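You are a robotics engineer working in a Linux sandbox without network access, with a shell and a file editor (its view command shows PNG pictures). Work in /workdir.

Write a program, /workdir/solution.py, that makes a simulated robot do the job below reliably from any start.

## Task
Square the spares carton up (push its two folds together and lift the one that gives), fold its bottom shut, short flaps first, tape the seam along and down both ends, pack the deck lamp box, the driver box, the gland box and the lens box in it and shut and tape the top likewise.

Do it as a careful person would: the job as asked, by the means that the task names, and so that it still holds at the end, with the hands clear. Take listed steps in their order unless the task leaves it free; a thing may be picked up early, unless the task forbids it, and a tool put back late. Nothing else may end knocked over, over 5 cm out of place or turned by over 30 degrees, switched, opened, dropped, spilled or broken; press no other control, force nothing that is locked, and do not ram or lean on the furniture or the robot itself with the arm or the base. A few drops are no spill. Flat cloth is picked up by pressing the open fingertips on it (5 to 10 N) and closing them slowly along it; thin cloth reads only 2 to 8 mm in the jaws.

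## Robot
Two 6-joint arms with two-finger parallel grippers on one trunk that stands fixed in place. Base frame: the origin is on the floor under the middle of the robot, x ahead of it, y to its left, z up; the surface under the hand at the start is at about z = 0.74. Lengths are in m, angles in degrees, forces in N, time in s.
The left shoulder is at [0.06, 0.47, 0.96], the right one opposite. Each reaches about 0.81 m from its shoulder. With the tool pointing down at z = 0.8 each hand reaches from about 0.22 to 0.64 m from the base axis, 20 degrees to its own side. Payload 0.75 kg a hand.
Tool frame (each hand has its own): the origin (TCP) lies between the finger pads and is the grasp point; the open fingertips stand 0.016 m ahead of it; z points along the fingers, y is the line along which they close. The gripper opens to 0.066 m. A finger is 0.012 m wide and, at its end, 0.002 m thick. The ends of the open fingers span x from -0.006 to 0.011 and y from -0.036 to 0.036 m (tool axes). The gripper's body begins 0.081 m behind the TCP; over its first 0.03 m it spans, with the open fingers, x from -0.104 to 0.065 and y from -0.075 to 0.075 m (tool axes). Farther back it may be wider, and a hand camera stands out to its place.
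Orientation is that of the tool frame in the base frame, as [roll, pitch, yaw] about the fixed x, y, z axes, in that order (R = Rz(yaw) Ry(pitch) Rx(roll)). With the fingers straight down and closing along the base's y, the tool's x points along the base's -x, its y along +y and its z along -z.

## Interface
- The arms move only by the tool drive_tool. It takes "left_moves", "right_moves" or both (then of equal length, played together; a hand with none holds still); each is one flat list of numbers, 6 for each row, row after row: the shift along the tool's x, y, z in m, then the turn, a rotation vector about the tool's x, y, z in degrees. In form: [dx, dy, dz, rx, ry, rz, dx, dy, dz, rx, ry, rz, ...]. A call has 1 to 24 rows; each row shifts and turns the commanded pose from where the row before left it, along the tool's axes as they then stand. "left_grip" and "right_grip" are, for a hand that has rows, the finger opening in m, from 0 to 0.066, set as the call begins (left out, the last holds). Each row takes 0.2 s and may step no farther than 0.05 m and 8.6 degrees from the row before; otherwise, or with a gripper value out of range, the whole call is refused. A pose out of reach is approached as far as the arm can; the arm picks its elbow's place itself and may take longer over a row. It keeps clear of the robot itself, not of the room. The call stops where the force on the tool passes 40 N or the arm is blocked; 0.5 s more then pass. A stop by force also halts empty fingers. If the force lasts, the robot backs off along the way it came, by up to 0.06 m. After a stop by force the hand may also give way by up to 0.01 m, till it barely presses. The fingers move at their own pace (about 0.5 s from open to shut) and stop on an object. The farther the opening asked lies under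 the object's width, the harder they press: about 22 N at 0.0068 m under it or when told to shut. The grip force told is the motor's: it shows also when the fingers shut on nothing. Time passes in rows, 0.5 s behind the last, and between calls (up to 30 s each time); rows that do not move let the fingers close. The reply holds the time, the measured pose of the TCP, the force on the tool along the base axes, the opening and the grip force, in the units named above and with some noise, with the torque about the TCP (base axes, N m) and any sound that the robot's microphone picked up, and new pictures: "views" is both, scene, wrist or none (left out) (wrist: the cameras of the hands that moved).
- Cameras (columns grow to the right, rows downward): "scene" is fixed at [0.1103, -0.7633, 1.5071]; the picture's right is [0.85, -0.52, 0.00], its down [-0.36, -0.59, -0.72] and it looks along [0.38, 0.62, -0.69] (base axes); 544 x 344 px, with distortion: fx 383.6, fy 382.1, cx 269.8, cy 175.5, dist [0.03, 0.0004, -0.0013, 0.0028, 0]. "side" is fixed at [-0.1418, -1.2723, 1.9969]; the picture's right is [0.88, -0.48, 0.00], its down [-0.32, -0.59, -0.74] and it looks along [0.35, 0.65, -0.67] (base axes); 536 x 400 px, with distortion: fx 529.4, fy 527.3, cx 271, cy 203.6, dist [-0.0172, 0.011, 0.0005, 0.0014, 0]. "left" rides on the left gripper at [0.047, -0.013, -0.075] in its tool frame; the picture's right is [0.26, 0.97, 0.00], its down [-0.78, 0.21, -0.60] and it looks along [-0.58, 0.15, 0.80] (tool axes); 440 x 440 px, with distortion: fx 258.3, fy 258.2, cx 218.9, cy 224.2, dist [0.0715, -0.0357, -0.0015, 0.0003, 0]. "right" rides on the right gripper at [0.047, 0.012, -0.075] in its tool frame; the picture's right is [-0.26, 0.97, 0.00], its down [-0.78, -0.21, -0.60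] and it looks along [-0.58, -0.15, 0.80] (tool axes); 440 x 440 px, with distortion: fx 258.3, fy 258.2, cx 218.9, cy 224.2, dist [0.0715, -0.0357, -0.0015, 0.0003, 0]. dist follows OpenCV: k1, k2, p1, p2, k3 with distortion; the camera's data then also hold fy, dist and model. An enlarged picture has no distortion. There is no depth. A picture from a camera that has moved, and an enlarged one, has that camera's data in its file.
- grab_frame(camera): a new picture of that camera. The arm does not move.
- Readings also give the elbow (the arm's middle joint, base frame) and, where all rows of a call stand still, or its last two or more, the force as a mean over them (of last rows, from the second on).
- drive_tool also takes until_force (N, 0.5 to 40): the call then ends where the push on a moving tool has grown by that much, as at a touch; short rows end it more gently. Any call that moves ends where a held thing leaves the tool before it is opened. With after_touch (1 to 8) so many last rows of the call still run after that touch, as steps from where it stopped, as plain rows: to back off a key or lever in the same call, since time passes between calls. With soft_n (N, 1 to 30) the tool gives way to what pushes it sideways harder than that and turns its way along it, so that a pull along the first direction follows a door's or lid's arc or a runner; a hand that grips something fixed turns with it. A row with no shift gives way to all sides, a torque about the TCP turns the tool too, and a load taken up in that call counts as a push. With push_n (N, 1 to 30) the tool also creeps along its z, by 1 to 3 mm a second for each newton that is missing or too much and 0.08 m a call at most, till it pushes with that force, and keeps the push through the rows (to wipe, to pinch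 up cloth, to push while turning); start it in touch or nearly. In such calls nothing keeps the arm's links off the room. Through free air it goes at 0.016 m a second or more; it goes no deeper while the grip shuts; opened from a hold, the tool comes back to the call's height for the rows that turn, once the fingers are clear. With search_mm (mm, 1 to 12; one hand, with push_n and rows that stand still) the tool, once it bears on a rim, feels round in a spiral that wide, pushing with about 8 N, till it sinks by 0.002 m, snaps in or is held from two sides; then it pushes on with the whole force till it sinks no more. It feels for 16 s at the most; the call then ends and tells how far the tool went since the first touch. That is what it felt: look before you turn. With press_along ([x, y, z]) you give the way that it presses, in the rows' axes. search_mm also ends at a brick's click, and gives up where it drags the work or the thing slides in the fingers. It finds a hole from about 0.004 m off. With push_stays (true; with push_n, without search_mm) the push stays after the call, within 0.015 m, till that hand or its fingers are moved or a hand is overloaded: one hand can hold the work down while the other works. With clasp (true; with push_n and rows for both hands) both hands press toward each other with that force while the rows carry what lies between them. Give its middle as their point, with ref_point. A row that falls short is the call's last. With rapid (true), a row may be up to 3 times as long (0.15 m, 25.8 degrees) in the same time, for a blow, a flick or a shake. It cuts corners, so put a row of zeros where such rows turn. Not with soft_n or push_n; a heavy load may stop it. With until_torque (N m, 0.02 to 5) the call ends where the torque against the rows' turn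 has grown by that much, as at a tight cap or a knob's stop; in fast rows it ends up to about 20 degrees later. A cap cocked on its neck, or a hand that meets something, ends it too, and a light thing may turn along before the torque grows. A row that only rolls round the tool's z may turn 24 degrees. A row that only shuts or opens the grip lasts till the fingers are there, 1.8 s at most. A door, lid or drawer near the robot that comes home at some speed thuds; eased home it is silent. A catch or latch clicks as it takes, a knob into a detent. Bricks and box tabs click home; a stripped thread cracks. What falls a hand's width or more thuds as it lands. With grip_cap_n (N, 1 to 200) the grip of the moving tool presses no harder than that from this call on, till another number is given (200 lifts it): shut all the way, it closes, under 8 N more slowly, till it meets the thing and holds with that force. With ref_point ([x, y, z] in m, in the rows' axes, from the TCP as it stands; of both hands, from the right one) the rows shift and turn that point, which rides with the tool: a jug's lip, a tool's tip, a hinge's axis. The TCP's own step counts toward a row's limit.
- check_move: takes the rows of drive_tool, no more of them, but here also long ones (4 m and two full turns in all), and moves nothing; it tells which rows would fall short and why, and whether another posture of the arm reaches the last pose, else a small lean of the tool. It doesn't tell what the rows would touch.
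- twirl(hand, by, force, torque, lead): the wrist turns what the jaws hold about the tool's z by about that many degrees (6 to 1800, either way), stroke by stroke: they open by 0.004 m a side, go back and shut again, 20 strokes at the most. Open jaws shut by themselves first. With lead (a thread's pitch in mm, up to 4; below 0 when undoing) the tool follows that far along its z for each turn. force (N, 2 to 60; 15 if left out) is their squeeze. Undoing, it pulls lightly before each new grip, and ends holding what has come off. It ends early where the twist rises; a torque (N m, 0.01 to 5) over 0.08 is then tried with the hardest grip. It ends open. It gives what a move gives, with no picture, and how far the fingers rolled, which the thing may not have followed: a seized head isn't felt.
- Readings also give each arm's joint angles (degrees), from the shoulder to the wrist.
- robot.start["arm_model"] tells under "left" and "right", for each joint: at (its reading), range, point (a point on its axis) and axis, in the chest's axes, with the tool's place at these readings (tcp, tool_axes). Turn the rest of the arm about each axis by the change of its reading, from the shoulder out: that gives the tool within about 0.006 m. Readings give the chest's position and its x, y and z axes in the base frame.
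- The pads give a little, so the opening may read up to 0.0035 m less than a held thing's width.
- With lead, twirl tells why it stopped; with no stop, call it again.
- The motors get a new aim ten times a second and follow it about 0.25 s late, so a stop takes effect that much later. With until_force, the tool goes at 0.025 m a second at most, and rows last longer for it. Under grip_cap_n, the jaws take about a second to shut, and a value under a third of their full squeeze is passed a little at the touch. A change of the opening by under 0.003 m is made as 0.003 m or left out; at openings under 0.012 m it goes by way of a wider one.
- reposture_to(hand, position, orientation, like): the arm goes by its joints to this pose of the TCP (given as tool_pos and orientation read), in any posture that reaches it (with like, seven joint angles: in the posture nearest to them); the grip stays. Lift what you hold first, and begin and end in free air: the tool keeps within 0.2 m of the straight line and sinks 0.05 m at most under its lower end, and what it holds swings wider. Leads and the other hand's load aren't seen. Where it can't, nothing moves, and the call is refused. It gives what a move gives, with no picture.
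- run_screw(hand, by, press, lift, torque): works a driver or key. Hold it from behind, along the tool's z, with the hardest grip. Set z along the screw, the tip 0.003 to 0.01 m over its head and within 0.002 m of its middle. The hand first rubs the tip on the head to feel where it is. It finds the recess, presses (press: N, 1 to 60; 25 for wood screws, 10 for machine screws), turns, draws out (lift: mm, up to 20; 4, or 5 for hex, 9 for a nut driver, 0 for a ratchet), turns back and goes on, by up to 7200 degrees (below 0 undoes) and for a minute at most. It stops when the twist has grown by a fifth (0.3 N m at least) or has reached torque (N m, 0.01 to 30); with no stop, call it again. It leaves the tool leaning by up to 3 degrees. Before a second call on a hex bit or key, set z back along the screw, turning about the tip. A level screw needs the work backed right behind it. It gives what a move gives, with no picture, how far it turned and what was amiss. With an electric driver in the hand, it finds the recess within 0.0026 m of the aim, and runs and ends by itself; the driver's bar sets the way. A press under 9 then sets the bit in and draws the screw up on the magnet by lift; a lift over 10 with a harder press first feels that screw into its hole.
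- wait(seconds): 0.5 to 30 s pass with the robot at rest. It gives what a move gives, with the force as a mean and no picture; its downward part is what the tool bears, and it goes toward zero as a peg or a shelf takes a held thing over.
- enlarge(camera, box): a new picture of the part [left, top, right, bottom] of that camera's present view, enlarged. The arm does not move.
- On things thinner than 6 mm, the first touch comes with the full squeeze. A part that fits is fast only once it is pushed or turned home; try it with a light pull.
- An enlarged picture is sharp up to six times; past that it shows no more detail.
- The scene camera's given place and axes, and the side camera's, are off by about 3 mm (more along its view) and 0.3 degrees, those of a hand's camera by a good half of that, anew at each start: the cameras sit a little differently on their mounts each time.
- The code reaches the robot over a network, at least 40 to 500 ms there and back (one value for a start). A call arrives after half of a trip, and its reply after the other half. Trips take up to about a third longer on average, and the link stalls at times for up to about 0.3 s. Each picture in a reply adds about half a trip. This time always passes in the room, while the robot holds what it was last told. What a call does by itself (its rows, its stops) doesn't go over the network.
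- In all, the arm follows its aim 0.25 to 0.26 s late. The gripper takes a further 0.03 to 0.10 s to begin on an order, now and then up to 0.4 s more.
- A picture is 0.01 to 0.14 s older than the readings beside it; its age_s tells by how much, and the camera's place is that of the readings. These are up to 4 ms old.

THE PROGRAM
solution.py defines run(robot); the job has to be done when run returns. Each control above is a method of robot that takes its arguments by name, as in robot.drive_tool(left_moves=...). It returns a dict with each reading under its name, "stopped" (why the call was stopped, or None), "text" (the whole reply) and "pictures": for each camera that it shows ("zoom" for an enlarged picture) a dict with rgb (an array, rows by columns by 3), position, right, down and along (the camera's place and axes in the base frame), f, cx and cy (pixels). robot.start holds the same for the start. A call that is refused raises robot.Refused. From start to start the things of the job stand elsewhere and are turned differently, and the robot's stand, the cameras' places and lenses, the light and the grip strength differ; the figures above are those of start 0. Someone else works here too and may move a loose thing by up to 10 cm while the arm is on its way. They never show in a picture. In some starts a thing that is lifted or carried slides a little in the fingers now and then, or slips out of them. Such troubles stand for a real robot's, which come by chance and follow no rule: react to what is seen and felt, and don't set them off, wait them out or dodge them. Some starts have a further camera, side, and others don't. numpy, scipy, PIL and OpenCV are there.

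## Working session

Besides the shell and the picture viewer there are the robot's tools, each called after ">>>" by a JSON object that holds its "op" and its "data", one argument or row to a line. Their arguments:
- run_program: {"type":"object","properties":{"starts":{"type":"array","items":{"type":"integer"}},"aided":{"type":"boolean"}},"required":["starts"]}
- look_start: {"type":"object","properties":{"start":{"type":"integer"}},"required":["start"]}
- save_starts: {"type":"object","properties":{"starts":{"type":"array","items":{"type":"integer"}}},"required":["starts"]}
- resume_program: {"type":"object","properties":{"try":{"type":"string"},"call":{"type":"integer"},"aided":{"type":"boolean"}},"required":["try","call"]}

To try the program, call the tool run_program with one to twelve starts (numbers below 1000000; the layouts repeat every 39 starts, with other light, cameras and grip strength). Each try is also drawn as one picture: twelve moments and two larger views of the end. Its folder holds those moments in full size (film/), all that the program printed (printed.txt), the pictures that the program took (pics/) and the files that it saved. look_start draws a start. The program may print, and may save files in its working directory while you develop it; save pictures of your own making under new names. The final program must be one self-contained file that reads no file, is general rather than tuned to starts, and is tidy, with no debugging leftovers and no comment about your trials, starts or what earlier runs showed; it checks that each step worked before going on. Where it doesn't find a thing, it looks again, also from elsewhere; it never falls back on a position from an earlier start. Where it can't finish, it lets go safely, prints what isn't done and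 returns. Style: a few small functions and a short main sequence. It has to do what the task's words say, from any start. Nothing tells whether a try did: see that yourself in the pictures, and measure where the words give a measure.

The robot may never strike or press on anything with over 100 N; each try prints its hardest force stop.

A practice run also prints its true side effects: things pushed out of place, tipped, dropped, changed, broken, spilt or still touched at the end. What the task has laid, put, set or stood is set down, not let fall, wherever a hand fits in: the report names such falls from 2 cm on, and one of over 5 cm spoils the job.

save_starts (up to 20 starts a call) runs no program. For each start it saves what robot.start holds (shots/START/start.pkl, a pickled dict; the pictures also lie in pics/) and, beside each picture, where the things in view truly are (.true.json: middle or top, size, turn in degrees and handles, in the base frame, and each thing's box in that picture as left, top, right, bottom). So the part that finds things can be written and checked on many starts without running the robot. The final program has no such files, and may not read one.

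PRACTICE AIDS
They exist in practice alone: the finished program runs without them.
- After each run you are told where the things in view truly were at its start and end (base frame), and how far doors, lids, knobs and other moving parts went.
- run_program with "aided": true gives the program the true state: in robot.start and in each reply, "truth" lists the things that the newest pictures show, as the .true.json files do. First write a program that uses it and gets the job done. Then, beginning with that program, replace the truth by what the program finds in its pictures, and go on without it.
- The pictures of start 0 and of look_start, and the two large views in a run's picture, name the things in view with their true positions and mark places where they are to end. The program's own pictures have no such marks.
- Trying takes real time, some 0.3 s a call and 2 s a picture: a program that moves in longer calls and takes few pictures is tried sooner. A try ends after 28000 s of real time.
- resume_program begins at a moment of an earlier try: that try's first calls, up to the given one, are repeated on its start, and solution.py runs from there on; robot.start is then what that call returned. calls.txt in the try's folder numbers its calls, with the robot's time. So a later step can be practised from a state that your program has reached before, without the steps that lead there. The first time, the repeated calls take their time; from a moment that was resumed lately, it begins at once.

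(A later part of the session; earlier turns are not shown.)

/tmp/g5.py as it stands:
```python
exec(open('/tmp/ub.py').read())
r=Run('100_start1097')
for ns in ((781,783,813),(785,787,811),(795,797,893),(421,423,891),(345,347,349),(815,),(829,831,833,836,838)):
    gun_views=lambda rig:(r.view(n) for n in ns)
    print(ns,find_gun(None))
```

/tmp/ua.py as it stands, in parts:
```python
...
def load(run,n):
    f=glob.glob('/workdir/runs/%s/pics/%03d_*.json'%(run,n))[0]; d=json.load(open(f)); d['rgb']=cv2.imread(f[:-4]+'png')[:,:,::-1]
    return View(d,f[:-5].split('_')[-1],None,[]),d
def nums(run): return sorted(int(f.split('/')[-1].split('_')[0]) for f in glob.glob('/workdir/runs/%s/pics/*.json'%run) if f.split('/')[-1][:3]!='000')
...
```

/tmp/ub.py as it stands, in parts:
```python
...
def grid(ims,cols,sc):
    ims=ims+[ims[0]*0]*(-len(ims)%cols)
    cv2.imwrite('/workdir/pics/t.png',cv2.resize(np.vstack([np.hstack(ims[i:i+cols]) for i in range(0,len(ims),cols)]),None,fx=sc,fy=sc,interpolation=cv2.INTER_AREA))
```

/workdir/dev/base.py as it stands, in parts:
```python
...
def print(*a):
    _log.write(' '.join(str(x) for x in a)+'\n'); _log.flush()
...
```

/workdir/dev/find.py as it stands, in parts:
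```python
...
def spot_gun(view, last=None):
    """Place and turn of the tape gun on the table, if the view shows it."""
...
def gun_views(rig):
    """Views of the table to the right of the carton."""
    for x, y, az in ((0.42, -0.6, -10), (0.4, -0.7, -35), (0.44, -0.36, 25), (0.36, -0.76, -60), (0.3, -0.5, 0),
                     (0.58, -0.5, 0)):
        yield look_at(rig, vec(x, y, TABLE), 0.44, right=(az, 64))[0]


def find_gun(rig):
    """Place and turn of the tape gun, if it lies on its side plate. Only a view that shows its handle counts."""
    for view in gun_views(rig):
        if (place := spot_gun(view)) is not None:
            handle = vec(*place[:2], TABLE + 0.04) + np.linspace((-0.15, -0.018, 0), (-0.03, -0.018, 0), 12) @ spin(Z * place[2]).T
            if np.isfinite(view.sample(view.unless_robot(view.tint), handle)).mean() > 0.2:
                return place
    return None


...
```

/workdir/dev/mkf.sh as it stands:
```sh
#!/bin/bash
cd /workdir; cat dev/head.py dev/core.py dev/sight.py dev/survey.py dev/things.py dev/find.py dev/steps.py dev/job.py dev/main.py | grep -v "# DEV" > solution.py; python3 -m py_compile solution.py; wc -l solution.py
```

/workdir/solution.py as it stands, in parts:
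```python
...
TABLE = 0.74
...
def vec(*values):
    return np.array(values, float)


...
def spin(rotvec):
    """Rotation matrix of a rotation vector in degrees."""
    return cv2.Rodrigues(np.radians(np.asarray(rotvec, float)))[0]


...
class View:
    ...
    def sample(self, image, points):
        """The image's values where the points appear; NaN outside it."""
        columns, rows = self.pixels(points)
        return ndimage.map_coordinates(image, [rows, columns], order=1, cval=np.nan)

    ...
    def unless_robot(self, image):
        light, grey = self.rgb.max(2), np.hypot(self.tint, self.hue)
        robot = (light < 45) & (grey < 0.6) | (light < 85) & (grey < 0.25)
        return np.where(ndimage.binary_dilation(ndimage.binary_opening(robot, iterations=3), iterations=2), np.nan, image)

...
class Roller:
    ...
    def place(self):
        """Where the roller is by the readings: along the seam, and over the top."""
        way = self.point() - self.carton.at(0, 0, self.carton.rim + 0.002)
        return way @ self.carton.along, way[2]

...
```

```bash
cd /workdir; grep -n "^def pack(" -A48 solution.py; grep -n "def packing_grasps" -A30 solution.py; python3 /tmp/ua.py 100_start1102 "[n for n in N if 420<n<590]" 8 0.45
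```

```text
1620:def pack(rig, name, place, carton):
1621-    """Set the box down in the carton, clear of where the short flaps will be bent in.
1622-    One that doesn't go down to the floor is laid on the others."""
1623-    along, across, push = PACKING[name]
1624-    side, height = np.sign(across), max(FLOOR + BOXES[name][2] - 0.011, 0.028)
1625-
1626-    def pose(lift, shift=0.0):
1627-        return tips(carton.at(along + shift, side * 0.036, height + lift), aim(carton.az - 90 * side, PACKING_EL))
1628-
1629-    way = [drawn_in("left", pose(0.19, max(-along, 0))), pose(0.05), pose(0.011), pose(0.011, push), pose(0.011), pose(0.002)]
1630-    take_box(rig, name, place, packing_grasps, 0.2)
1631-    rig.travel(left=way)
1632-    rig.move(left=way[1], step=0.025)
1633-    with suppress(Failed):
1634-        rig.move(left=way[2:], step=0.01)
1635-    shift = 0.014 - along if rig.at("left")[0][2] > way[-1][0][2] + 0.013 else 0
1636-    if shift:
1637-        rig.move(left=[pose(0.06), pose(0.06, shift), pose(0.036, shift)], step=0.012)
1638-    rig.release("left", BOXES[name][1] + 0.008)
1639-    rig.move(left=drawn_in("left", pose(0.18, shift)), step=0.025)
1640-    return True
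1641-
1642-
1643-# ----------------------------------------------------------------- the job
1644-
1645-def draw_back(rig):
1646-    """Loosen the empty hands, and take both back and up."""
1647-    for hand in HANDS:
1648-        if not rig.holds(hand):
1649-            rig.release(hand, min(rig.width(hand) + 0.012, OPEN))
1650-    for hand in HANDS:
1651-        point, axes = rig.at(hand)
1652-        with suppress(Failed):
1653-            if point[2] < 1.05:
1654-                back = (point - 0.03 * axes[:, 2], axes)
1655-                rig.move(**{hand: [drawn_in(hand, up(back, height)) for height in (0, 0.15)]}, step=0.02)
1656-
1657-
1658-def clear_hands(rig):
1659-    """Draw the hands back, and put what they still hold where it was taken from."""
1660-    for _ in range(3):
1661-        draw_back(rig)
1662-        with suppress(Failed):
1663-            if rig.holds("left"):
1664-                set_box_down(rig, rig.arms["left"].taken_from)
1665-            if rig.holds("right"):
1666-                return_gun(rig)
1667-            return
1668-    raise Failed("what a hand holds couldn't be put back")
1562:def packing_grasps(name, place):
1563-    """The grasps for packing; none where the hand would come too near the carton."""
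1564-    els = [PACKING_EL] if place[1] > PARKING_Y - 0.05 else []
1565-    return box_grasps(name, place, els, 0.036 - abs(PACKING[name][1]), BOXES[name][2] - 0.011)
1566-
1567-
1568-def surely_reached(grasps_at, name, place):
1569-    """Whether the box can be grasped, even if a closer look shows it a little elsewhere."""
1570-    out = azimuth(place - SHOULDER["left"])
1571-    return all(grasps_at(name, place + 0.018 * heading(out + turn)) for turn in (0, 90, 180, 270))
1572-
1573-
1574-def take_box(rig, name, place, grasps_at, lift):
1575-    grasp = close_in(rig, "left", place, partial(spot_box, name), partial(grasps_at, name), lift)
1576-    rig.grip(left=0)
1577-    if not -0.005 < rig.width("left") - BOXES[name][1] < 0.004:
1578-        raise Failed(f"the fingers missed the {name}")
1579-    rig.arms["left"].taken_from = grasp
1580-    rig.move(left=up(grasp, lift))
1581-    return grasp
1582-
1583-
1584-def set_box_down(rig, pose):
1585-    rig.travel(left=[up(pose, max(rig.goal("left")[0][2] - pose[0][2], 0.08)), pose])
1586-    rig.move(left=[up(pose, 0.015), up(pose, 0.001)], step=0.015)
1587-    rig.release("left")
1588-    rig.move(left=up(pose, 0.1))
1589-
1590-
1591-def drag_box(rig, name, place):
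1592-    """Press on a box that the left hand can't get round, and slide it toward a spot where it can."""
[425, 426, 429, 432, 446, 447, 450, 453, 465, 466, 470, 473, 485, 486, 489, 492, 504, 505, 508, 516, 517, 530, 531, 555, 556, 586, 587, 589]
```

View /workdir/pics/t.png

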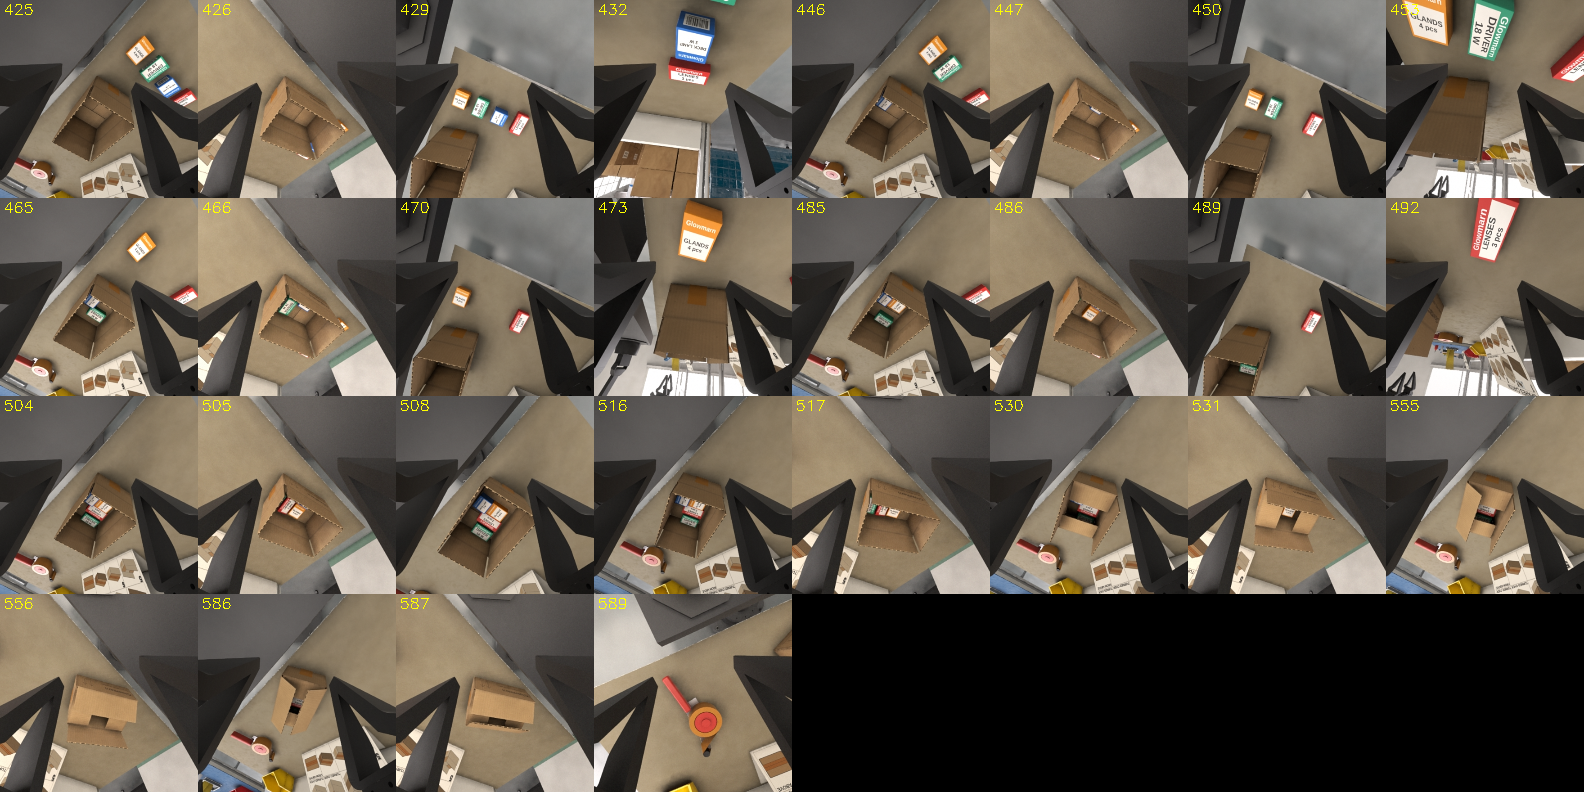

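```bash
cd /workdir; python3 - <<'E'
p='/workdir/dev/find.py'; s=open(p).read()
old='''    for view in gun_views(rig):
        if (place := spot_gun(view)) is not None:
            handle = vec(*place[:2], TABLE + 0.04) + np.linspace((-0.15, -0.018, 0), (-0.03, -0.018, 0), 12) @ spin(Z * place[2]).T
            if np.isfinite(view.sample(view.unless_robot(view.tint), handle)).mean() > 0.2:
                return place
    return None
'''
new='''    handle = np.linspace((-0.15, -0.018, 0.04), (-0.03, -0.018, 0.04), 12)
    for view in gun_views(rig):
        if (place := spot_gun(view)) is not None:
            points = vec(*place[:2], TABLE) + handle @ spin(Z * place[2]).T
            if np.isfinite(view.sample(view.unless_robot(view.tint), points)).mean() > 0.2:
                return place
    return None
'''
assert old in s; s=s.replace(old,new); open(p,'w').write(s)
E
python3 /tmp/g5.py; dev/mkf.sh; cp solution.py dev/final_101.py; md5sum solution.py; diff solution.py dev/final_100.py
```

```text
(781, 783, 813) [ 0.399 -0.727 18.218]
(785, 787, 811) [ 0.4   -0.729 18.318]
(795, 797, 893) [ 0.396 -0.727 20.834]
(421, 423, 891) [ 0.397 -0.73  21.029]
(345, 347, 349) [ 0.404 -0.719 20.591]
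(815,) [ 0.397 -0.728 17.853]
(829, 831, 833, 836, 838) None
1860 solution.py
7c3160ae36fa8a4bb1d91563abd09cf8  solution.py
930,931c930
<     for x, y, az in ((0.42, -0.6, -10), (0.4, -0.7, -35), (0.44, -0.36, 25), (0.36, -0.76, -60), (0.3, -0.5, 0),
<                      (0.58, -0.5, 0)):
---
>     for x, y, az in ((0.42, -0.6, -10), (0.44, -0.36, 25), (0.4, -0.7, -35), (0.3, -0.5, 0), (0.58, -0.5, 0)):
936,943c935,936
<     """Place and turn of the tape gun, if it lies on its side plate. Only a view that shows its handle counts."""
<     handle = np.linspace((-0.15, -0.018, 0.04), (-0.03, -0.018, 0.04), 12)
<     for view in gun_views(rig):
<         if (place := spot_gun(view)) is not None:
<             points = vec(*place[:2], TABLE) + handle @ spin(Z * place[2]).T
<             if np.isfinite(view.sample(view.unless_robot(view.tint), points)).mean() > 0.2:
<                 return place
<     return None
---
>     """Place and turn of the tape gun, if it lies on its side plate."""
>     return next((place for place in map(spot_gun, gun_views(rig)) if place is not None), None)
```

```bash
cd /workdir; grep -n "^def is_taped" -A26 solution.py; cat > /tmp/ut2.py <<'E'
exec(open('/tmp/ub.py').read())
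# all is_taped views: left+right pairs that follow a see_carton pair closely
ims=[]
for st in sys.argv[2:]:
    run='%s_start%s'%(sys.argv[1],st); N=nums(run)
    P=[n for n in N if n+1 in N and n>200]
    Q=[n for n in P if any(m in P for m in range(n-6,n-1))]
    print(run,Q,N[-4:])
    for n in Q:
        for k in (n,n+1):
            v,d=load(run,k); im=np.ascontiguousarray(d['rgb'][:,:,::-1]); x=110 if k==n else 130
            im=im[140:340,x-10:x+210].copy(); cv2.putText(im,'%s/%d'%(st,k),(3,14),0,0.45,(0,255,255),1); ims.append(im)
grid(ims,8,0.9)
E
python3 /tmp/ut2.py 100 1096 1100 1101 1102 1103
```

```text
1069:def is_taped(rig, carton):
1070-    """Whether tape lies along the shut seam and down both ends."""
1071-    def share(views, places):
1072-        def looks(view, across):
1073-            points = np.array([carton.at(along, across, carton.rim + height) for along, height in places])
1074-            return np.array([view.sample(layer, points) for layer in (view.tint, np.log(view.rgb[..., 0]))])
1075-
1076-        change = [looks(view, 0) - (looks(view, 0.05) + looks(view, -0.05)) / 2 for view in views]
1077-        return np.mean(np.any([(np.abs(tint) > 0.18) | (light > 0.13) for tint, light in change], 0))
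1078-
1079-    carton = carton.folded(88, 90, 90)
1080-    views = look_at(rig, carton.at(0, 0, carton.rim), 0.44, left=(carton.az - 180, 45), right=(carton.az - 10, 45))
1081-    fit(views, [view.card() for view in views], lambda place: carton.toward(place, 1).model(),
1082-        carton.place, vec(0.003, 0.003, 1))
1083-    shares = [share(views, [(along, 0.002) for along in np.linspace(-0.1, 0.1, 21)])]
1084-    shares += [share([view], [(END[view.hand] * 0.115, -depth) for depth in np.linspace(0.008, 0.034, 8)]) for view in views]
1085-    return min(shares) > 0.8
1086-
1087-
1088-# ------------------------------------------------------------------- steps
1089-
1090-def for_both(path_of):
1091-    return {hand: path_of(hand) for hand in HANDS}
1092-
1093-
1094-def part(paths, start, end=None):
1095-    return {hand: path[start:end] for hand, path in paths.items()}
100_start1096 [355, 668] [664, 665, 668, 669]
100_start1100 [348, 428, 725] [722, 723, 725, 726]
100_start1101 [332, 625] [622, 623, 625, 626]
100_start1102 [302, 387, 671] [668, 669, 671, 672]
100_start1103 [341, 621] [617, 618, 621, 622]
```

View /workdir/pics/t.png

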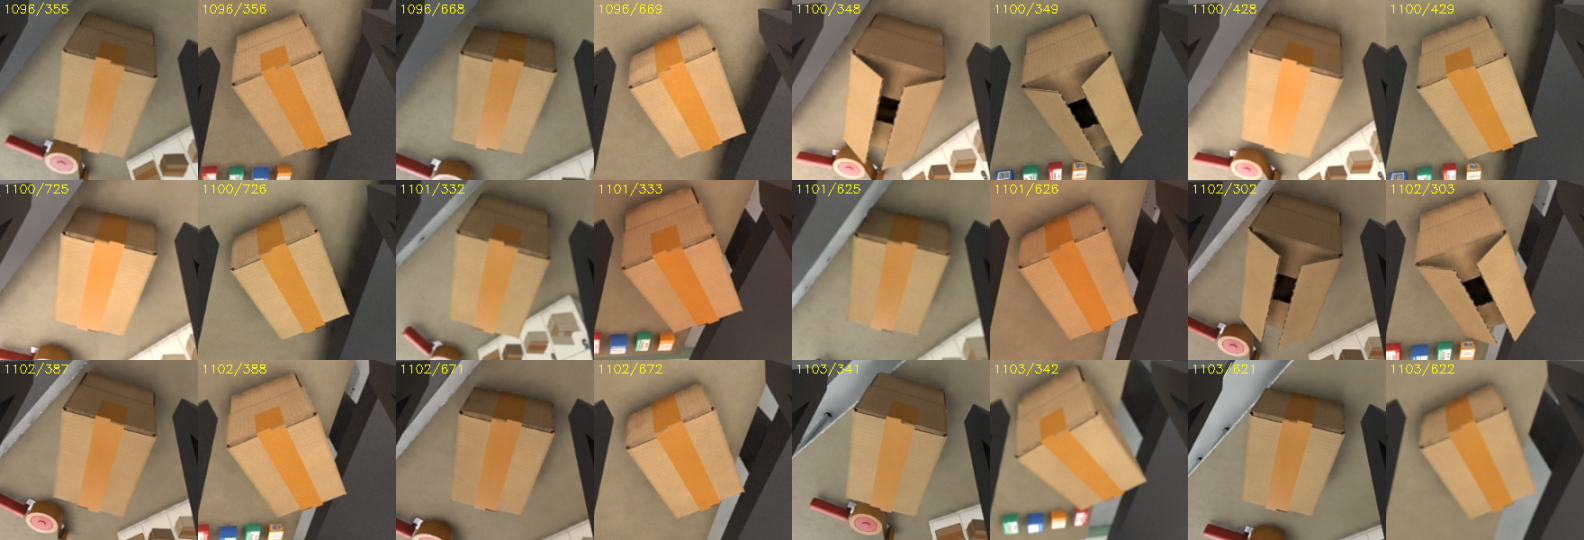

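>>> {"op": "run_program", "data": {
  "starts": [1130,1136,1104,1105,1106,1107,1108,1109,1110,1111,1112,1113],
  "aided": false
}}

```text
start 1130: the program ran to its end; ended at 1168 s after 633 calls; force stops 0; side effects: none; picture: runs/101_start1130/film.png
truly, at the start (base frame, m): deck lamp box middle [0.509, -0.122, 0.761], turned -151.0 degrees; spares carton inside top [0.354, -0.283, 0.818], turned -109.0 degrees; driver box middle [0.353, 0.03, 0.755], turned -166.0 degrees; gland box middle [0.22, 0.06, 0.756], turned -149.0 degrees; lens box middle [0.546, -0.049, 0.753], turned -3.0 degrees; spares carton back top flap middle [0.431, -0.468, 0.751], turned to 0.0 degrees (shut 90.0, open 0.0); spares carton back wall middle [0.347, -0.439, 0.751], turned to 178.0 degrees (shut 90.0, open 0.0); spares carton front top flap middle [0.48, -0.327, 0.742], turned to 0.0 degrees (shut 90.0, open 0.0); leaflet middle [0.714, -0.35, 0.873], turned -90.0 degrees; spares carton left top flap middle [0.487, -0.292, 0.748], turned to 0.0 degrees (shut 90.0, open 0.0); red tape gun middle [0.354, -0.686, 0.769], turned 10.0 degrees; spares carton left wall middle [0.407, -0.264, 0.748], turned to 2.0 degrees (shut 90.0, open 0.0); spares carton back bottom flap middle [0.263, -0.41, 0.751], turned to 0.0 degrees (shut 90.0, open 0.0); spares carton front bottom flap middle [0.312, -0.269, 0.742], turned to 0.0 degrees (shut 90.0, open 0.0); spares carton left bottom flap middle [0.327, -0.237, 0.748], turned to 0.0 degrees (shut 90.0, open 0.0)
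truly, at the end (base frame, m): spares carton middle [0.386, -0.117, 0.792], turned -65.0 degrees; deck lamp box middle [0.277, -0.149, 0.767], turned 25.0 degrees; spares carton inside top [0.316, -0.149, 0.748], turned -65.0 degrees; driver box middle [0.373, -0.216, 0.762], turned -154.0 degrees; gland box middle [0.33, -0.113, 0.762], turned -63.0 degrees; lens box middle [0.349, -0.169, 0.759], turned 27.0 degrees; spares carton left top flap middle [0.287, -0.084, 0.839], turned to 90.0 degrees (shut 90.0, open 0.0); spares carton right top flap middle [0.347, -0.219, 0.839], turned to 90.0 degrees (shut 90.0, open 0.0); spares carton left wall middle [0.27, -0.05, 0.792], turned to 88.0 degrees (shut 90.0, open 0.0); spares carton right wall middle [0.364, -0.253, 0.792], turned to 88.0 degrees (shut 90.0, open 0.0); spares carton front top flap middle [0.351, -0.133, 0.843], turned to 90.3 degrees (shut 90.0, open 0.0); spares carton back top flap middle [0.283, -0.17, 0.843], turned to 89.9 degrees (shut 90.0, open 0.0); spares carton left bottom flap middle [0.287, -0.084, 0.745], turned to 89.7 degrees (shut 90.0, open 0.0); spares carton back wall middle [0.248, -0.186, 0.792], turned to 92.0 degrees (shut 90.0, open 0.0); red tape gun middle [0.355, -0.689, 0.769], turned 8.0 degrees; leaflet middle [0.714, -0.35, 0.873], turned -90.0 degrees
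truly, parts that move: spares carton back top flap turns from 90 (shut) to 0 (open) degrees: 0 at the start, -0.6 to 90.3 on the way, 89.9 at the end; spares carton back wall turns from 90 (shut) to 0 (open) degrees: 178 at the start, 45 to 178 on the way, 92 at the end; spares carton front top flap turns from 90 (shut) to 0 (open) degrees: 0 at the start, 0 to 90.3 on the way, 90.3 at the end; spares carton left top flap turns from 90 (shut) to 0 (open) degrees: 0 at the start, -10.4 to 148.6 on the way, 90 at the end; spares carton left wall turns from 90 (shut) to 0 (open) degrees: 2 at the start, 2 to 135 on the way, 88 at the end; spares carton back bottom flap turns from 90 (shut) to 0 (open) degrees: 0 at the start, 0 to 90.3 on the way, 90 at the end; spares carton front bottom flap turns from 90 (shut) to 0 (open) degrees: 0 at the start, 0 to 90.3 on the way, 90 at the end; spares carton left bottom flap turns from 90 (shut) to 0 (open) degrees: 0 at the start, -10.2 to 146.5 on the way, 89.7 at the end
Broke off: the fingers missed the driver box.
Done: squaring the carton up.
Done: shutting its bottom.
Done: taping its bottom.
Done: packing the boxes.
Done: shutting its top.
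Done: taping its top.

start 1136: the program ran to its end; ended at 1148 s after 685 calls; force stops 0; side effects: none; picture: runs/101_start1136/film.png
truly, at the start (base frame, m): deck lamp box middle [0.478, -0.049, 0.761], turned -92.0 degrees; spares carton inside top [0.325, -0.31, 0.818], turned -101.0 degrees; driver box middle [0.442, -0.151, 0.755], turned -166.0 degrees; gland box middle [0.44, 0.108, 0.756], turned -46.0 degrees; lens box middle [0.565, 0.036, 0.753], turned 77.0 degrees; spares carton left bottom flap middle [0.293, -0.267, 0.748], turned to 0.0 degrees (shut 90.0, open 0.0); spares carton front bottom flap middle [0.282, -0.301, 0.742], turned to 0.0 degrees (shut 90.0, open 0.0); spares carton left wall middle [0.376, -0.284, 0.748], turned to 2.0 degrees (shut 90.0, open 0.0); spares carton back bottom flap middle [0.252, -0.448, 0.751], turned to 0.0 degrees (shut 90.0, open 0.0); spares carton back wall middle [0.339, -0.466, 0.751], turned to 178.0 degrees (shut 90.0, open 0.0); spares carton left top flap middle [0.459, -0.301, 0.748], turned to 0.0 degrees (shut 90.0, open 0.0); spares carton front top flap middle [0.456, -0.336, 0.742], turned to 0.0 degrees (shut 90.0, open 0.0); spares carton back top flap middle [0.426, -0.483, 0.751], turned to 0.0 degrees (shut 90.0, open 0.0)
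truly, at the end (base frame, m): spares carton middle [0.395, -0.098, 0.792], turned -61.0 degrees; deck lamp box middle [0.286, -0.134, 0.767], turned 29.0 degrees; spares carton inside top [0.328, -0.134, 0.748], turned -61.0 degrees; driver box middle [0.388, -0.203, 0.762], turned -149.0 degrees; gland box middle [0.343, -0.097, 0.762], turned -62.0 degrees; lens box middle [0.364, -0.152, 0.759], turned -151.0 degrees; spares carton left top flap middle [0.295, -0.072, 0.838], turned to 91.6 degrees (shut 90.0, open 0.0); spares carton right top flap middle [0.363, -0.203, 0.839], turned to 90.2 degrees (shut 90.0, open 0.0); spares carton left wall middle [0.275, -0.039, 0.792], turned to 87.6 degrees (shut 90.0, open 0.0); spares carton right wall middle [0.383, -0.235, 0.792], turned to 87.6 degrees (shut 90.0, open 0.0); spares carton back top flap middle [0.297, -0.158, 0.843], turned to 90.0 degrees (shut 90.0, open 0.0); spares carton front top flap middle [0.362, -0.116, 0.843], turned to 90.3 degrees (shut 90.0, open 0.0); spares carton left bottom flap middle [0.295, -0.072, 0.745], turned to 89.7 degrees (shut 90.0, open 0.0); spares carton back wall middle [0.263, -0.177, 0.792], turned to 92.4 degrees (shut 90.0, open 0.0); leaflet middle [0.736, -0.423, 0.873], turned -100.0 degrees; spares carton back bottom flap middle [0.297, -0.158, 0.742], turned to 90.0 degrees (shut 90.0, open 0.0)
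truly, parts that move: spares carton left bottom flap turns from 90 (shut) to 0 (open) degrees: 0 at the start, -10.6 to 146.3 on the way, 89.7 at the end; spares carton front bottom flap turns from 90 (shut) to 0 (open) degrees: 0 at the start, 0 to 90.3 on the way, 90 at the end; spares carton left wall turns from 90 (shut) to 0 (open) degrees: 2 at the start, 2 to 135 on the way, 87.6 at the end; spares carton back bottom flap turns from 90 (shut) to 0 (open) degrees: 0 at the start, 0 to 90.4 on the way, 90 at the end; spares carton back wall turns from 90 (shut) to 0 (open) degrees: 178 at the start, 45 to 178 on the way, 92.4 at the end; spares carton left top flap turns from 90 (shut) to 0 (open) degrees: 0 at the start, -11.2 to 151.7 on the way, 91.6 at the end; spares carton front top flap turns from 90 (shut) to 0 (open) degrees: 0 at the start, -0.3 to 90.4 on the way, 90.3 at the end; spares carton back top flap turns from 90 (shut) to 0 (open) degrees: 0 at the start, -0.1 to 90.3 on the way, 90 at the end
Broke off: a move was cut short (stopped in row 3 (left hand): the held thing left the tool; the commanded pose is now the measured one).
Done: squaring the carton up.
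Done: shutting its bottom.
Done: taping its bottom.
Done: packing the boxes.
Done: shutting its top.
Done: taping its top.

start 1104: the program ran to its end; ended at 985 s after 572 calls; force stops 0; side effects: none; picture: runs/101_start1104/film.png
truly, at the start (base frame, m): spares carton middle [0.38, -0.225, 0.742], turned -90.0 degrees; deck lamp box middle [0.288, -0.05, 0.761], turned 152.0 degrees; spares carton inside top [0.335, -0.225, 0.818], turned -90.0 degrees; driver box middle [0.463, 0.131, 0.755], turned 50.0 degrees; gland box middle [0.336, 0.159, 0.756], turned 165.0 degrees; lens box middle [0.536, -0.048, 0.753], turned 117.0 degrees; spares carton left bottom flap middle [0.295, -0.19, 0.748], turned to 0.0 degrees (shut 90.0, open 0.0); spares carton left wall middle [0.38, -0.19, 0.748], turned to 2.0 degrees (shut 90.0, open 0.0); spares carton front bottom flap middle [0.291, -0.225, 0.742], turned to 0.0 degrees (shut 90.0, open 0.0); spares carton left top flap middle [0.465, -0.19, 0.748], turned to 0.0 degrees (shut 90.0, open 0.0); spares carton back wall middle [0.38, -0.375, 0.751], turned to 178.0 degrees (shut 90.0, open 0.0); spares carton back bottom flap middle [0.291, -0.375, 0.751], turned to 0.0 degrees (shut 90.0, open 0.0); spares carton front top flap middle [0.469, -0.225, 0.742], turned to 0.0 degrees (shut 90.0, open 0.0); spares carton right bottom flap middle [0.295, -0.41, 0.744], turned to -0.0 degrees (shut 90.0, open 0.0); spares carton right wall middle [0.38, -0.41, 0.744], turned to 2.0 degrees (shut 90.0, open 0.0); spares carton back top flap middle [0.469, -0.375, 0.751], turned to 0.0 degrees (shut 90.0, open 0.0)
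truly, at the end (base frame, m): spares carton middle [0.391, -0.113, 0.792], turned -63.0 degrees; deck lamp box middle [0.281, -0.15, 0.767], turned -62.0 degrees; spares carton inside top [0.323, -0.148, 0.748], turned -63.0 degrees; driver box middle [0.383, -0.218, 0.762], turned -150.0 degrees; gland box middle [0.337, -0.112, 0.762], turned -61.0 degrees; lens box middle [0.356, -0.168, 0.759], turned -153.0 degrees; spares carton left top flap middle [0.292, -0.085, 0.838], turned to 92.3 degrees (shut 90.0, open 0.0); spares carton right top flap middle [0.357, -0.217, 0.839], turned to 90.4 degrees (shut 90.0, open 0.0); spares carton left wall middle [0.273, -0.052, 0.792], turned to 87.5 degrees (shut 90.0, open 0.0); spares carton right wall middle [0.376, -0.25, 0.792], turned to 87.5 degrees (shut 90.0, open 0.0); spares carton front top flap middle [0.358, -0.13, 0.843], turned to 90.4 degrees (shut 90.0, open 0.0); spares carton back top flap middle [0.292, -0.171, 0.843], turned to 90.0 degrees (shut 90.0, open 0.0); spares carton left bottom flap middle [0.292, -0.085, 0.745], turned to 89.7 degrees (shut 90.0, open 0.0); red tape gun middle [0.412, -0.64, 0.769], turned 7.0 degrees; spares carton back wall middle [0.258, -0.189, 0.792], turned to 92.5 degrees (shut 90.0, open 0.0); spares carton front bottom flap middle [0.358, -0.13, 0.742], turned to 90.0 degrees (shut 90.0, open 0.0)
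truly, parts that move: spares carton left bottom flap turns from 90 (shut) to 0 (open) degrees: 0 at the start, -11.6 to 147.2 on the way, 89.7 at the end; spares carton left wall turns from 90 (shut) to 0 (open) degrees: 2 at the start, 2 to 135 on the way, 87.5 at the end; spares carton front bottom flap turns from 90 (shut) to 0 (open) degrees: 0 at the start, 0 to 90.3 on the way, 90 at the end; spares carton left top flap turns from 90 (shut) to 0 (open) degrees: 0 at the start, -12.1 to 152.8 on the way, 92.3 at the end; spares carton back wall turns from 90 (shut) to 0 (open) degrees: 178 at the start, 45 to 178 on the way, 92.5 at the end; spares carton back bottom flap turns from 90 (shut) to 0 (open) degrees: 0 at the start, 0 to 90.4 on the way, 90 at the end; spares carton front top flap turns from 90 (shut) to 0 (open) degrees: 0 at the start, -0.7 to 90.4 on the way, 90.4 at the end; spares carton right bottom flap turns from 90 (shut) to 0 (open) degrees: -0 at the start, -11.6 to 153.5 on the way, 89.7 at the end
Broke off: the fingers missed the gland box.
Done: squaring the carton up.
Done: shutting its bottom.
Done: taping its bottom.
Done: packing the boxes.
Done: shutting its top.
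Done: taping its top.

start 1105: the program ran to its end; ended at 1230 s after 592 calls; force stops 0; side effects: none; picture: runs/101_start1105/film.png
truly, at the start (base frame, m): spares carton middle [0.454, -0.168, 0.742], turned -104.0 degrees; deck lamp box middle [0.461, 0.046, 0.761], turned 52.0 degrees; spares carton inside top [0.411, -0.157, 0.818], turned -104.0 degrees; driver box middle [0.535, 0.142, 0.755], turned 24.0 degrees; gland box middle [0.43, 0.14, 0.756], turned -88.0 degrees; lens box middle [0.658, 0.187, 0.753], turned -123.0 degrees; spares carton front bottom flap middle [0.368, -0.146, 0.742], turned to 0.0 degrees (shut 90.0, open 0.0); spares carton left bottom flap middle [0.381, -0.113, 0.748], turned to 0.0 degrees (shut 90.0, open 0.0); spares carton back bottom flap middle [0.331, -0.291, 0.751], turned to 0.0 degrees (shut 90.0, open 0.0); spares carton left wall middle [0.463, -0.134, 0.748], turned to 2.0 degrees (shut 90.0, open 0.0); spares carton back wall middle [0.417, -0.313, 0.751], turned to 178.0 degrees (shut 90.0, open 0.0); spares carton right bottom flap middle [0.326, -0.326, 0.744], turned to -0.0 degrees (shut 90.0, open 0.0); spares carton right wall middle [0.408, -0.347, 0.744], turned to 2.0 degrees (shut 90.0, open 0.0); spares carton left top flap middle [0.545, -0.155, 0.748], turned to 0.0 degrees (shut 90.0, open 0.0); spares carton front top flap middle [0.54, -0.19, 0.742], turned to 0.0 degrees (shut 90.0, open 0.0); spares carton back top flap middle [0.503, -0.335, 0.751], turned to 0.0 degrees (shut 90.0, open 0.0)
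truly, at the end (base frame, m): spares carton middle [0.442, -0.09, 0.792], turned -55.0 degrees; deck lamp box middle [0.338, -0.14, 0.767], turned -143.0 degrees; spares carton inside top [0.38, -0.135, 0.748], turned -55.0 degrees; driver box middle [0.449, -0.194, 0.762], turned 36.0 degrees; gland box middle [0.389, -0.097, 0.762], turned -56.0 degrees; lens box middle [0.416, -0.147, 0.759], turned 37.0 degrees; spares carton left top flap middle [0.34, -0.076, 0.838], turned to 92.2 degrees (shut 90.0, open 0.0); spares carton right top flap middle [0.423, -0.198, 0.839], turned to 90.3 degrees (shut 90.0, open 0.0); spares carton left wall middle [0.317, -0.046, 0.792], turned to 87.5 degrees (shut 90.0, open 0.0); spares carton right wall middle [0.446, -0.229, 0.792], turned to 87.5 degrees (shut 90.0, open 0.0); red tape gun middle [0.506, -0.529, 0.769], turned 9.0 degrees; spares carton back top flap middle [0.352, -0.162, 0.843], turned to 89.9 degrees (shut 90.0, open 0.0); spares carton front top flap middle [0.411, -0.113, 0.843], turned to 90.3 degrees (shut 90.0, open 0.0); spares carton left bottom flap middle [0.34, -0.076, 0.745], turned to 89.7 degrees (shut 90.0, open 0.0); spares carton right bottom flap middle [0.423, -0.199, 0.745], turned to 89.7 degrees (shut 90.0, open 0.0); spares carton back wall middle [0.321, -0.184, 0.792], turned to 92.5 degrees (shut 90.0, open 0.0)
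truly, parts that move: spares carton front bottom flap turns from 90 (shut) to 0 (open) degrees: 0 at the start, 0 to 90.3 on the way, 90 at the end; spares carton left bottom flap turns from 90 (shut) to 0 (open) degrees: 0 at the start, -11.7 to 147.3 on the way, 89.7 at the end; spares carton back bottom flap turns from 90 (shut) to 0 (open) degrees: 0 at the start, 0 to 90.4 on the way, 90 at the end; spares carton left wall turns from 90 (shut) to 0 (open) degrees: 2 at the start, 2 to 135 on the way, 87.5 at the end; spares carton back wall turns from 90 (shut) to 0 (open) degrees: 178 at the start, 45 to 178 on the way, 92.5 at the end; spares carton right bottom flap turns from 90 (shut) to 0 (open) degrees: -0 at the start, -10.6 to 153.8 on the way, 89.7 at the end; spares carton right wall turns from 90 (shut) to 0 (open) degrees: 2 at the start, 2 to 135 on the way, 87.5 at the end; spares carton left top flap turns from 90 (shut) to 0 (open) degrees: 0 at the start, -10.8 to 152.9 on the way, 92.2 at the end
Done: squaring the carton up.
Done: shutting its bottom.
Done: taping its bottom.
Done: packing the boxes.
Done: shutting its top.
Done: taping its top.

start 1106: the program ran to its end; ended at 222 s after 119 calls; force stops 0; side effects: none; picture: runs/101_start1106/film.png
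truly, at the start (base frame, m): spares carton middle [0.386, -0.14, 0.742], turned -53.0 degrees; deck lamp box middle [0.598, 0.063, 0.761], turned 60.0 degrees; spares carton inside top [0.35, -0.166, 0.818], turned -53.0 degrees; driver box middle [0.596, -0.05, 0.755], turned -23.0 degrees; gland box middle [0.398, 0.214, 0.756], turned 122.0 degrees; lens box middle [0.497, 0.059, 0.753], turned 24.0 degrees; spares carton back bottom flap middle [0.404, -0.313, 0.751], turned to 0.0 degrees (shut 90.0, open 0.0); spares carton back wall middle [0.475, -0.26, 0.751], turned to 178.0 degrees (shut 90.0, open 0.0); spares carton front bottom flap middle [0.315, -0.192, 0.742], turned to 0.0 degrees (shut 90.0, open 0.0); spares carton left bottom flap middle [0.297, -0.162, 0.748], turned to 0.0 degrees (shut 90.0, open 0.0); spares carton left wall middle [0.365, -0.111, 0.748], turned to 2.0 degrees (shut 90.0, open 0.0); spares carton back top flap middle [0.547, -0.207, 0.751], turned to 0.0 degrees (shut 90.0, open 0.0); spares carton front top flap middle [0.457, -0.087, 0.742], turned to 0.0 degrees (shut 90.0, open 0.0); spares carton left top flap middle [0.433, -0.061, 0.748], turned to 0.0 degrees (shut 90.0, open 0.0); red tape gun middle [0.521, -0.571, 0.769], turned 31.0 degrees
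truly, at the end (base frame, m): spares carton middle [0.386, -0.14, 0.742], turned -53.0 degrees; deck lamp box middle [0.677, 0.037, 0.761], turned 58.0 degrees; spares carton inside top [0.35, -0.166, 0.818], turned -53.0 degrees; driver box middle [0.596, -0.05, 0.755], turned -23.0 degrees; gland box middle [0.299, 0.286, 0.756], turned 0.0 degrees; lens box middle [0.381, 0.287, 0.753], turned -89.0 degrees; spares carton back bottom flap middle [0.404, -0.313, 0.751], turned to 0.0 degrees (shut 90.0, open 0.0)
truly, parts that move: spares carton back bottom flap turns from 90 (shut) to 0 (open) degrees: 0 at the start, 0 to 0 on the way, 0 at the end; spares carton back wall turns from 90 (shut) to 0 (open) degrees: 178 at the start, 178 to 178 on the way, 178 at the end; spares carton front bottom flap turns from 90 (shut) to 0 (open) degrees: 0 at the start, 0 to 0 on the way, 0 at the end; spares carton left bottom flap turns from 90 (shut) to 0 (open) degrees: 0 at the start, 0 to 0 on the way, 0 at the end; spares carton left wall turns from 90 (shut) to 0 (open) degrees: 2 at the start, 2 to 2 on the way, 2 at the end; spares carton back top flap turns from 90 (shut) to 0 (open) degrees: 0 at the start, 0 to 0 on the way, 0 at the end; spares carton front top flap turns from 90 (shut) to 0 (open) degrees: 0 at the start, 0 to 0 on the way, 0 at the end; spares carton left top flap turns from 90 (shut) to 0 (open) degrees: 0 at the start, 0 to 0 on the way, 0 at the end
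Broke off: the fingers missed the deck lamp box.
Broke off: the deck lamp box is out of reach.
Broke off: the deck lamp box is out of reach.
Broke off: the deck lamp box is out of reach.
Broke off: the deck lamp box is out of reach.
Broke off: the deck lamp box is out of reach.
Broke off: the deck lamp box is out of reach.
Broke off: the deck lamp box is out of reach.
Broke off: the deck lamp box is out of reach.
Broke off: the deck lamp box is out of reach.
Gave up: the boxes couldn't be put aside. Not done: squaring the carton up, shutting its bottom, taping its bottom, packing the boxes, shutting its top, taping its top.

start 1107: the program ran to its end; ended at 1169 s after 591 calls; force stops 0; side effects: none; picture: runs/101_start1107/film.png
truly, at the start (base frame, m): spares carton middle [0.48, -0.175, 0.742], turned -90.0 degrees; deck lamp box middle [0.535, 0.166, 0.761], turned 38.0 degrees; spares carton inside top [0.435, -0.175, 0.818], turned -90.0 degrees; driver box middle [0.539, -0.014, 0.755], turned -96.0 degrees; gland box middle [0.376, 0.207, 0.756], turned -118.0 degrees; lens box middle [0.44, 0.045, 0.753], turned 56.0 degrees; spares carton back wall middle [0.48, -0.325, 0.751], turned to 178.0 degrees (shut 90.0, open 0.0); spares carton right wall middle [0.48, -0.36, 0.744], turned to 2.0 degrees (shut 90.0, open 0.0); spares carton back bottom flap middle [0.391, -0.325, 0.751], turned to 0.0 degrees (shut 90.0, open 0.0); spares carton back top flap middle [0.569, -0.325, 0.751], turned to 0.0 degrees (shut 90.0, open 0.0); spares carton right bottom flap middle [0.395, -0.36, 0.744], turned to -0.0 degrees (shut 90.0, open 0.0); spares carton right top flap middle [0.565, -0.36, 0.744], turned to -0.0 degrees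 (shut 90.0, open 0.0); spares carton front bottom flap middle [0.391, -0.175, 0.742], turned to 0.0 degrees (shut 90.0, open 0.0); spares carton front top flap middle [0.569, -0.175, 0.742], turned to 0.0 degrees (shut 90.0, open 0.0); red tape gun middle [0.504, -0.586, 0.769], turned 10.0 degrees; spares carton left wall middle [0.48, -0.14, 0.748], turned to 2.0 degrees (shut 90.0, open 0.0)
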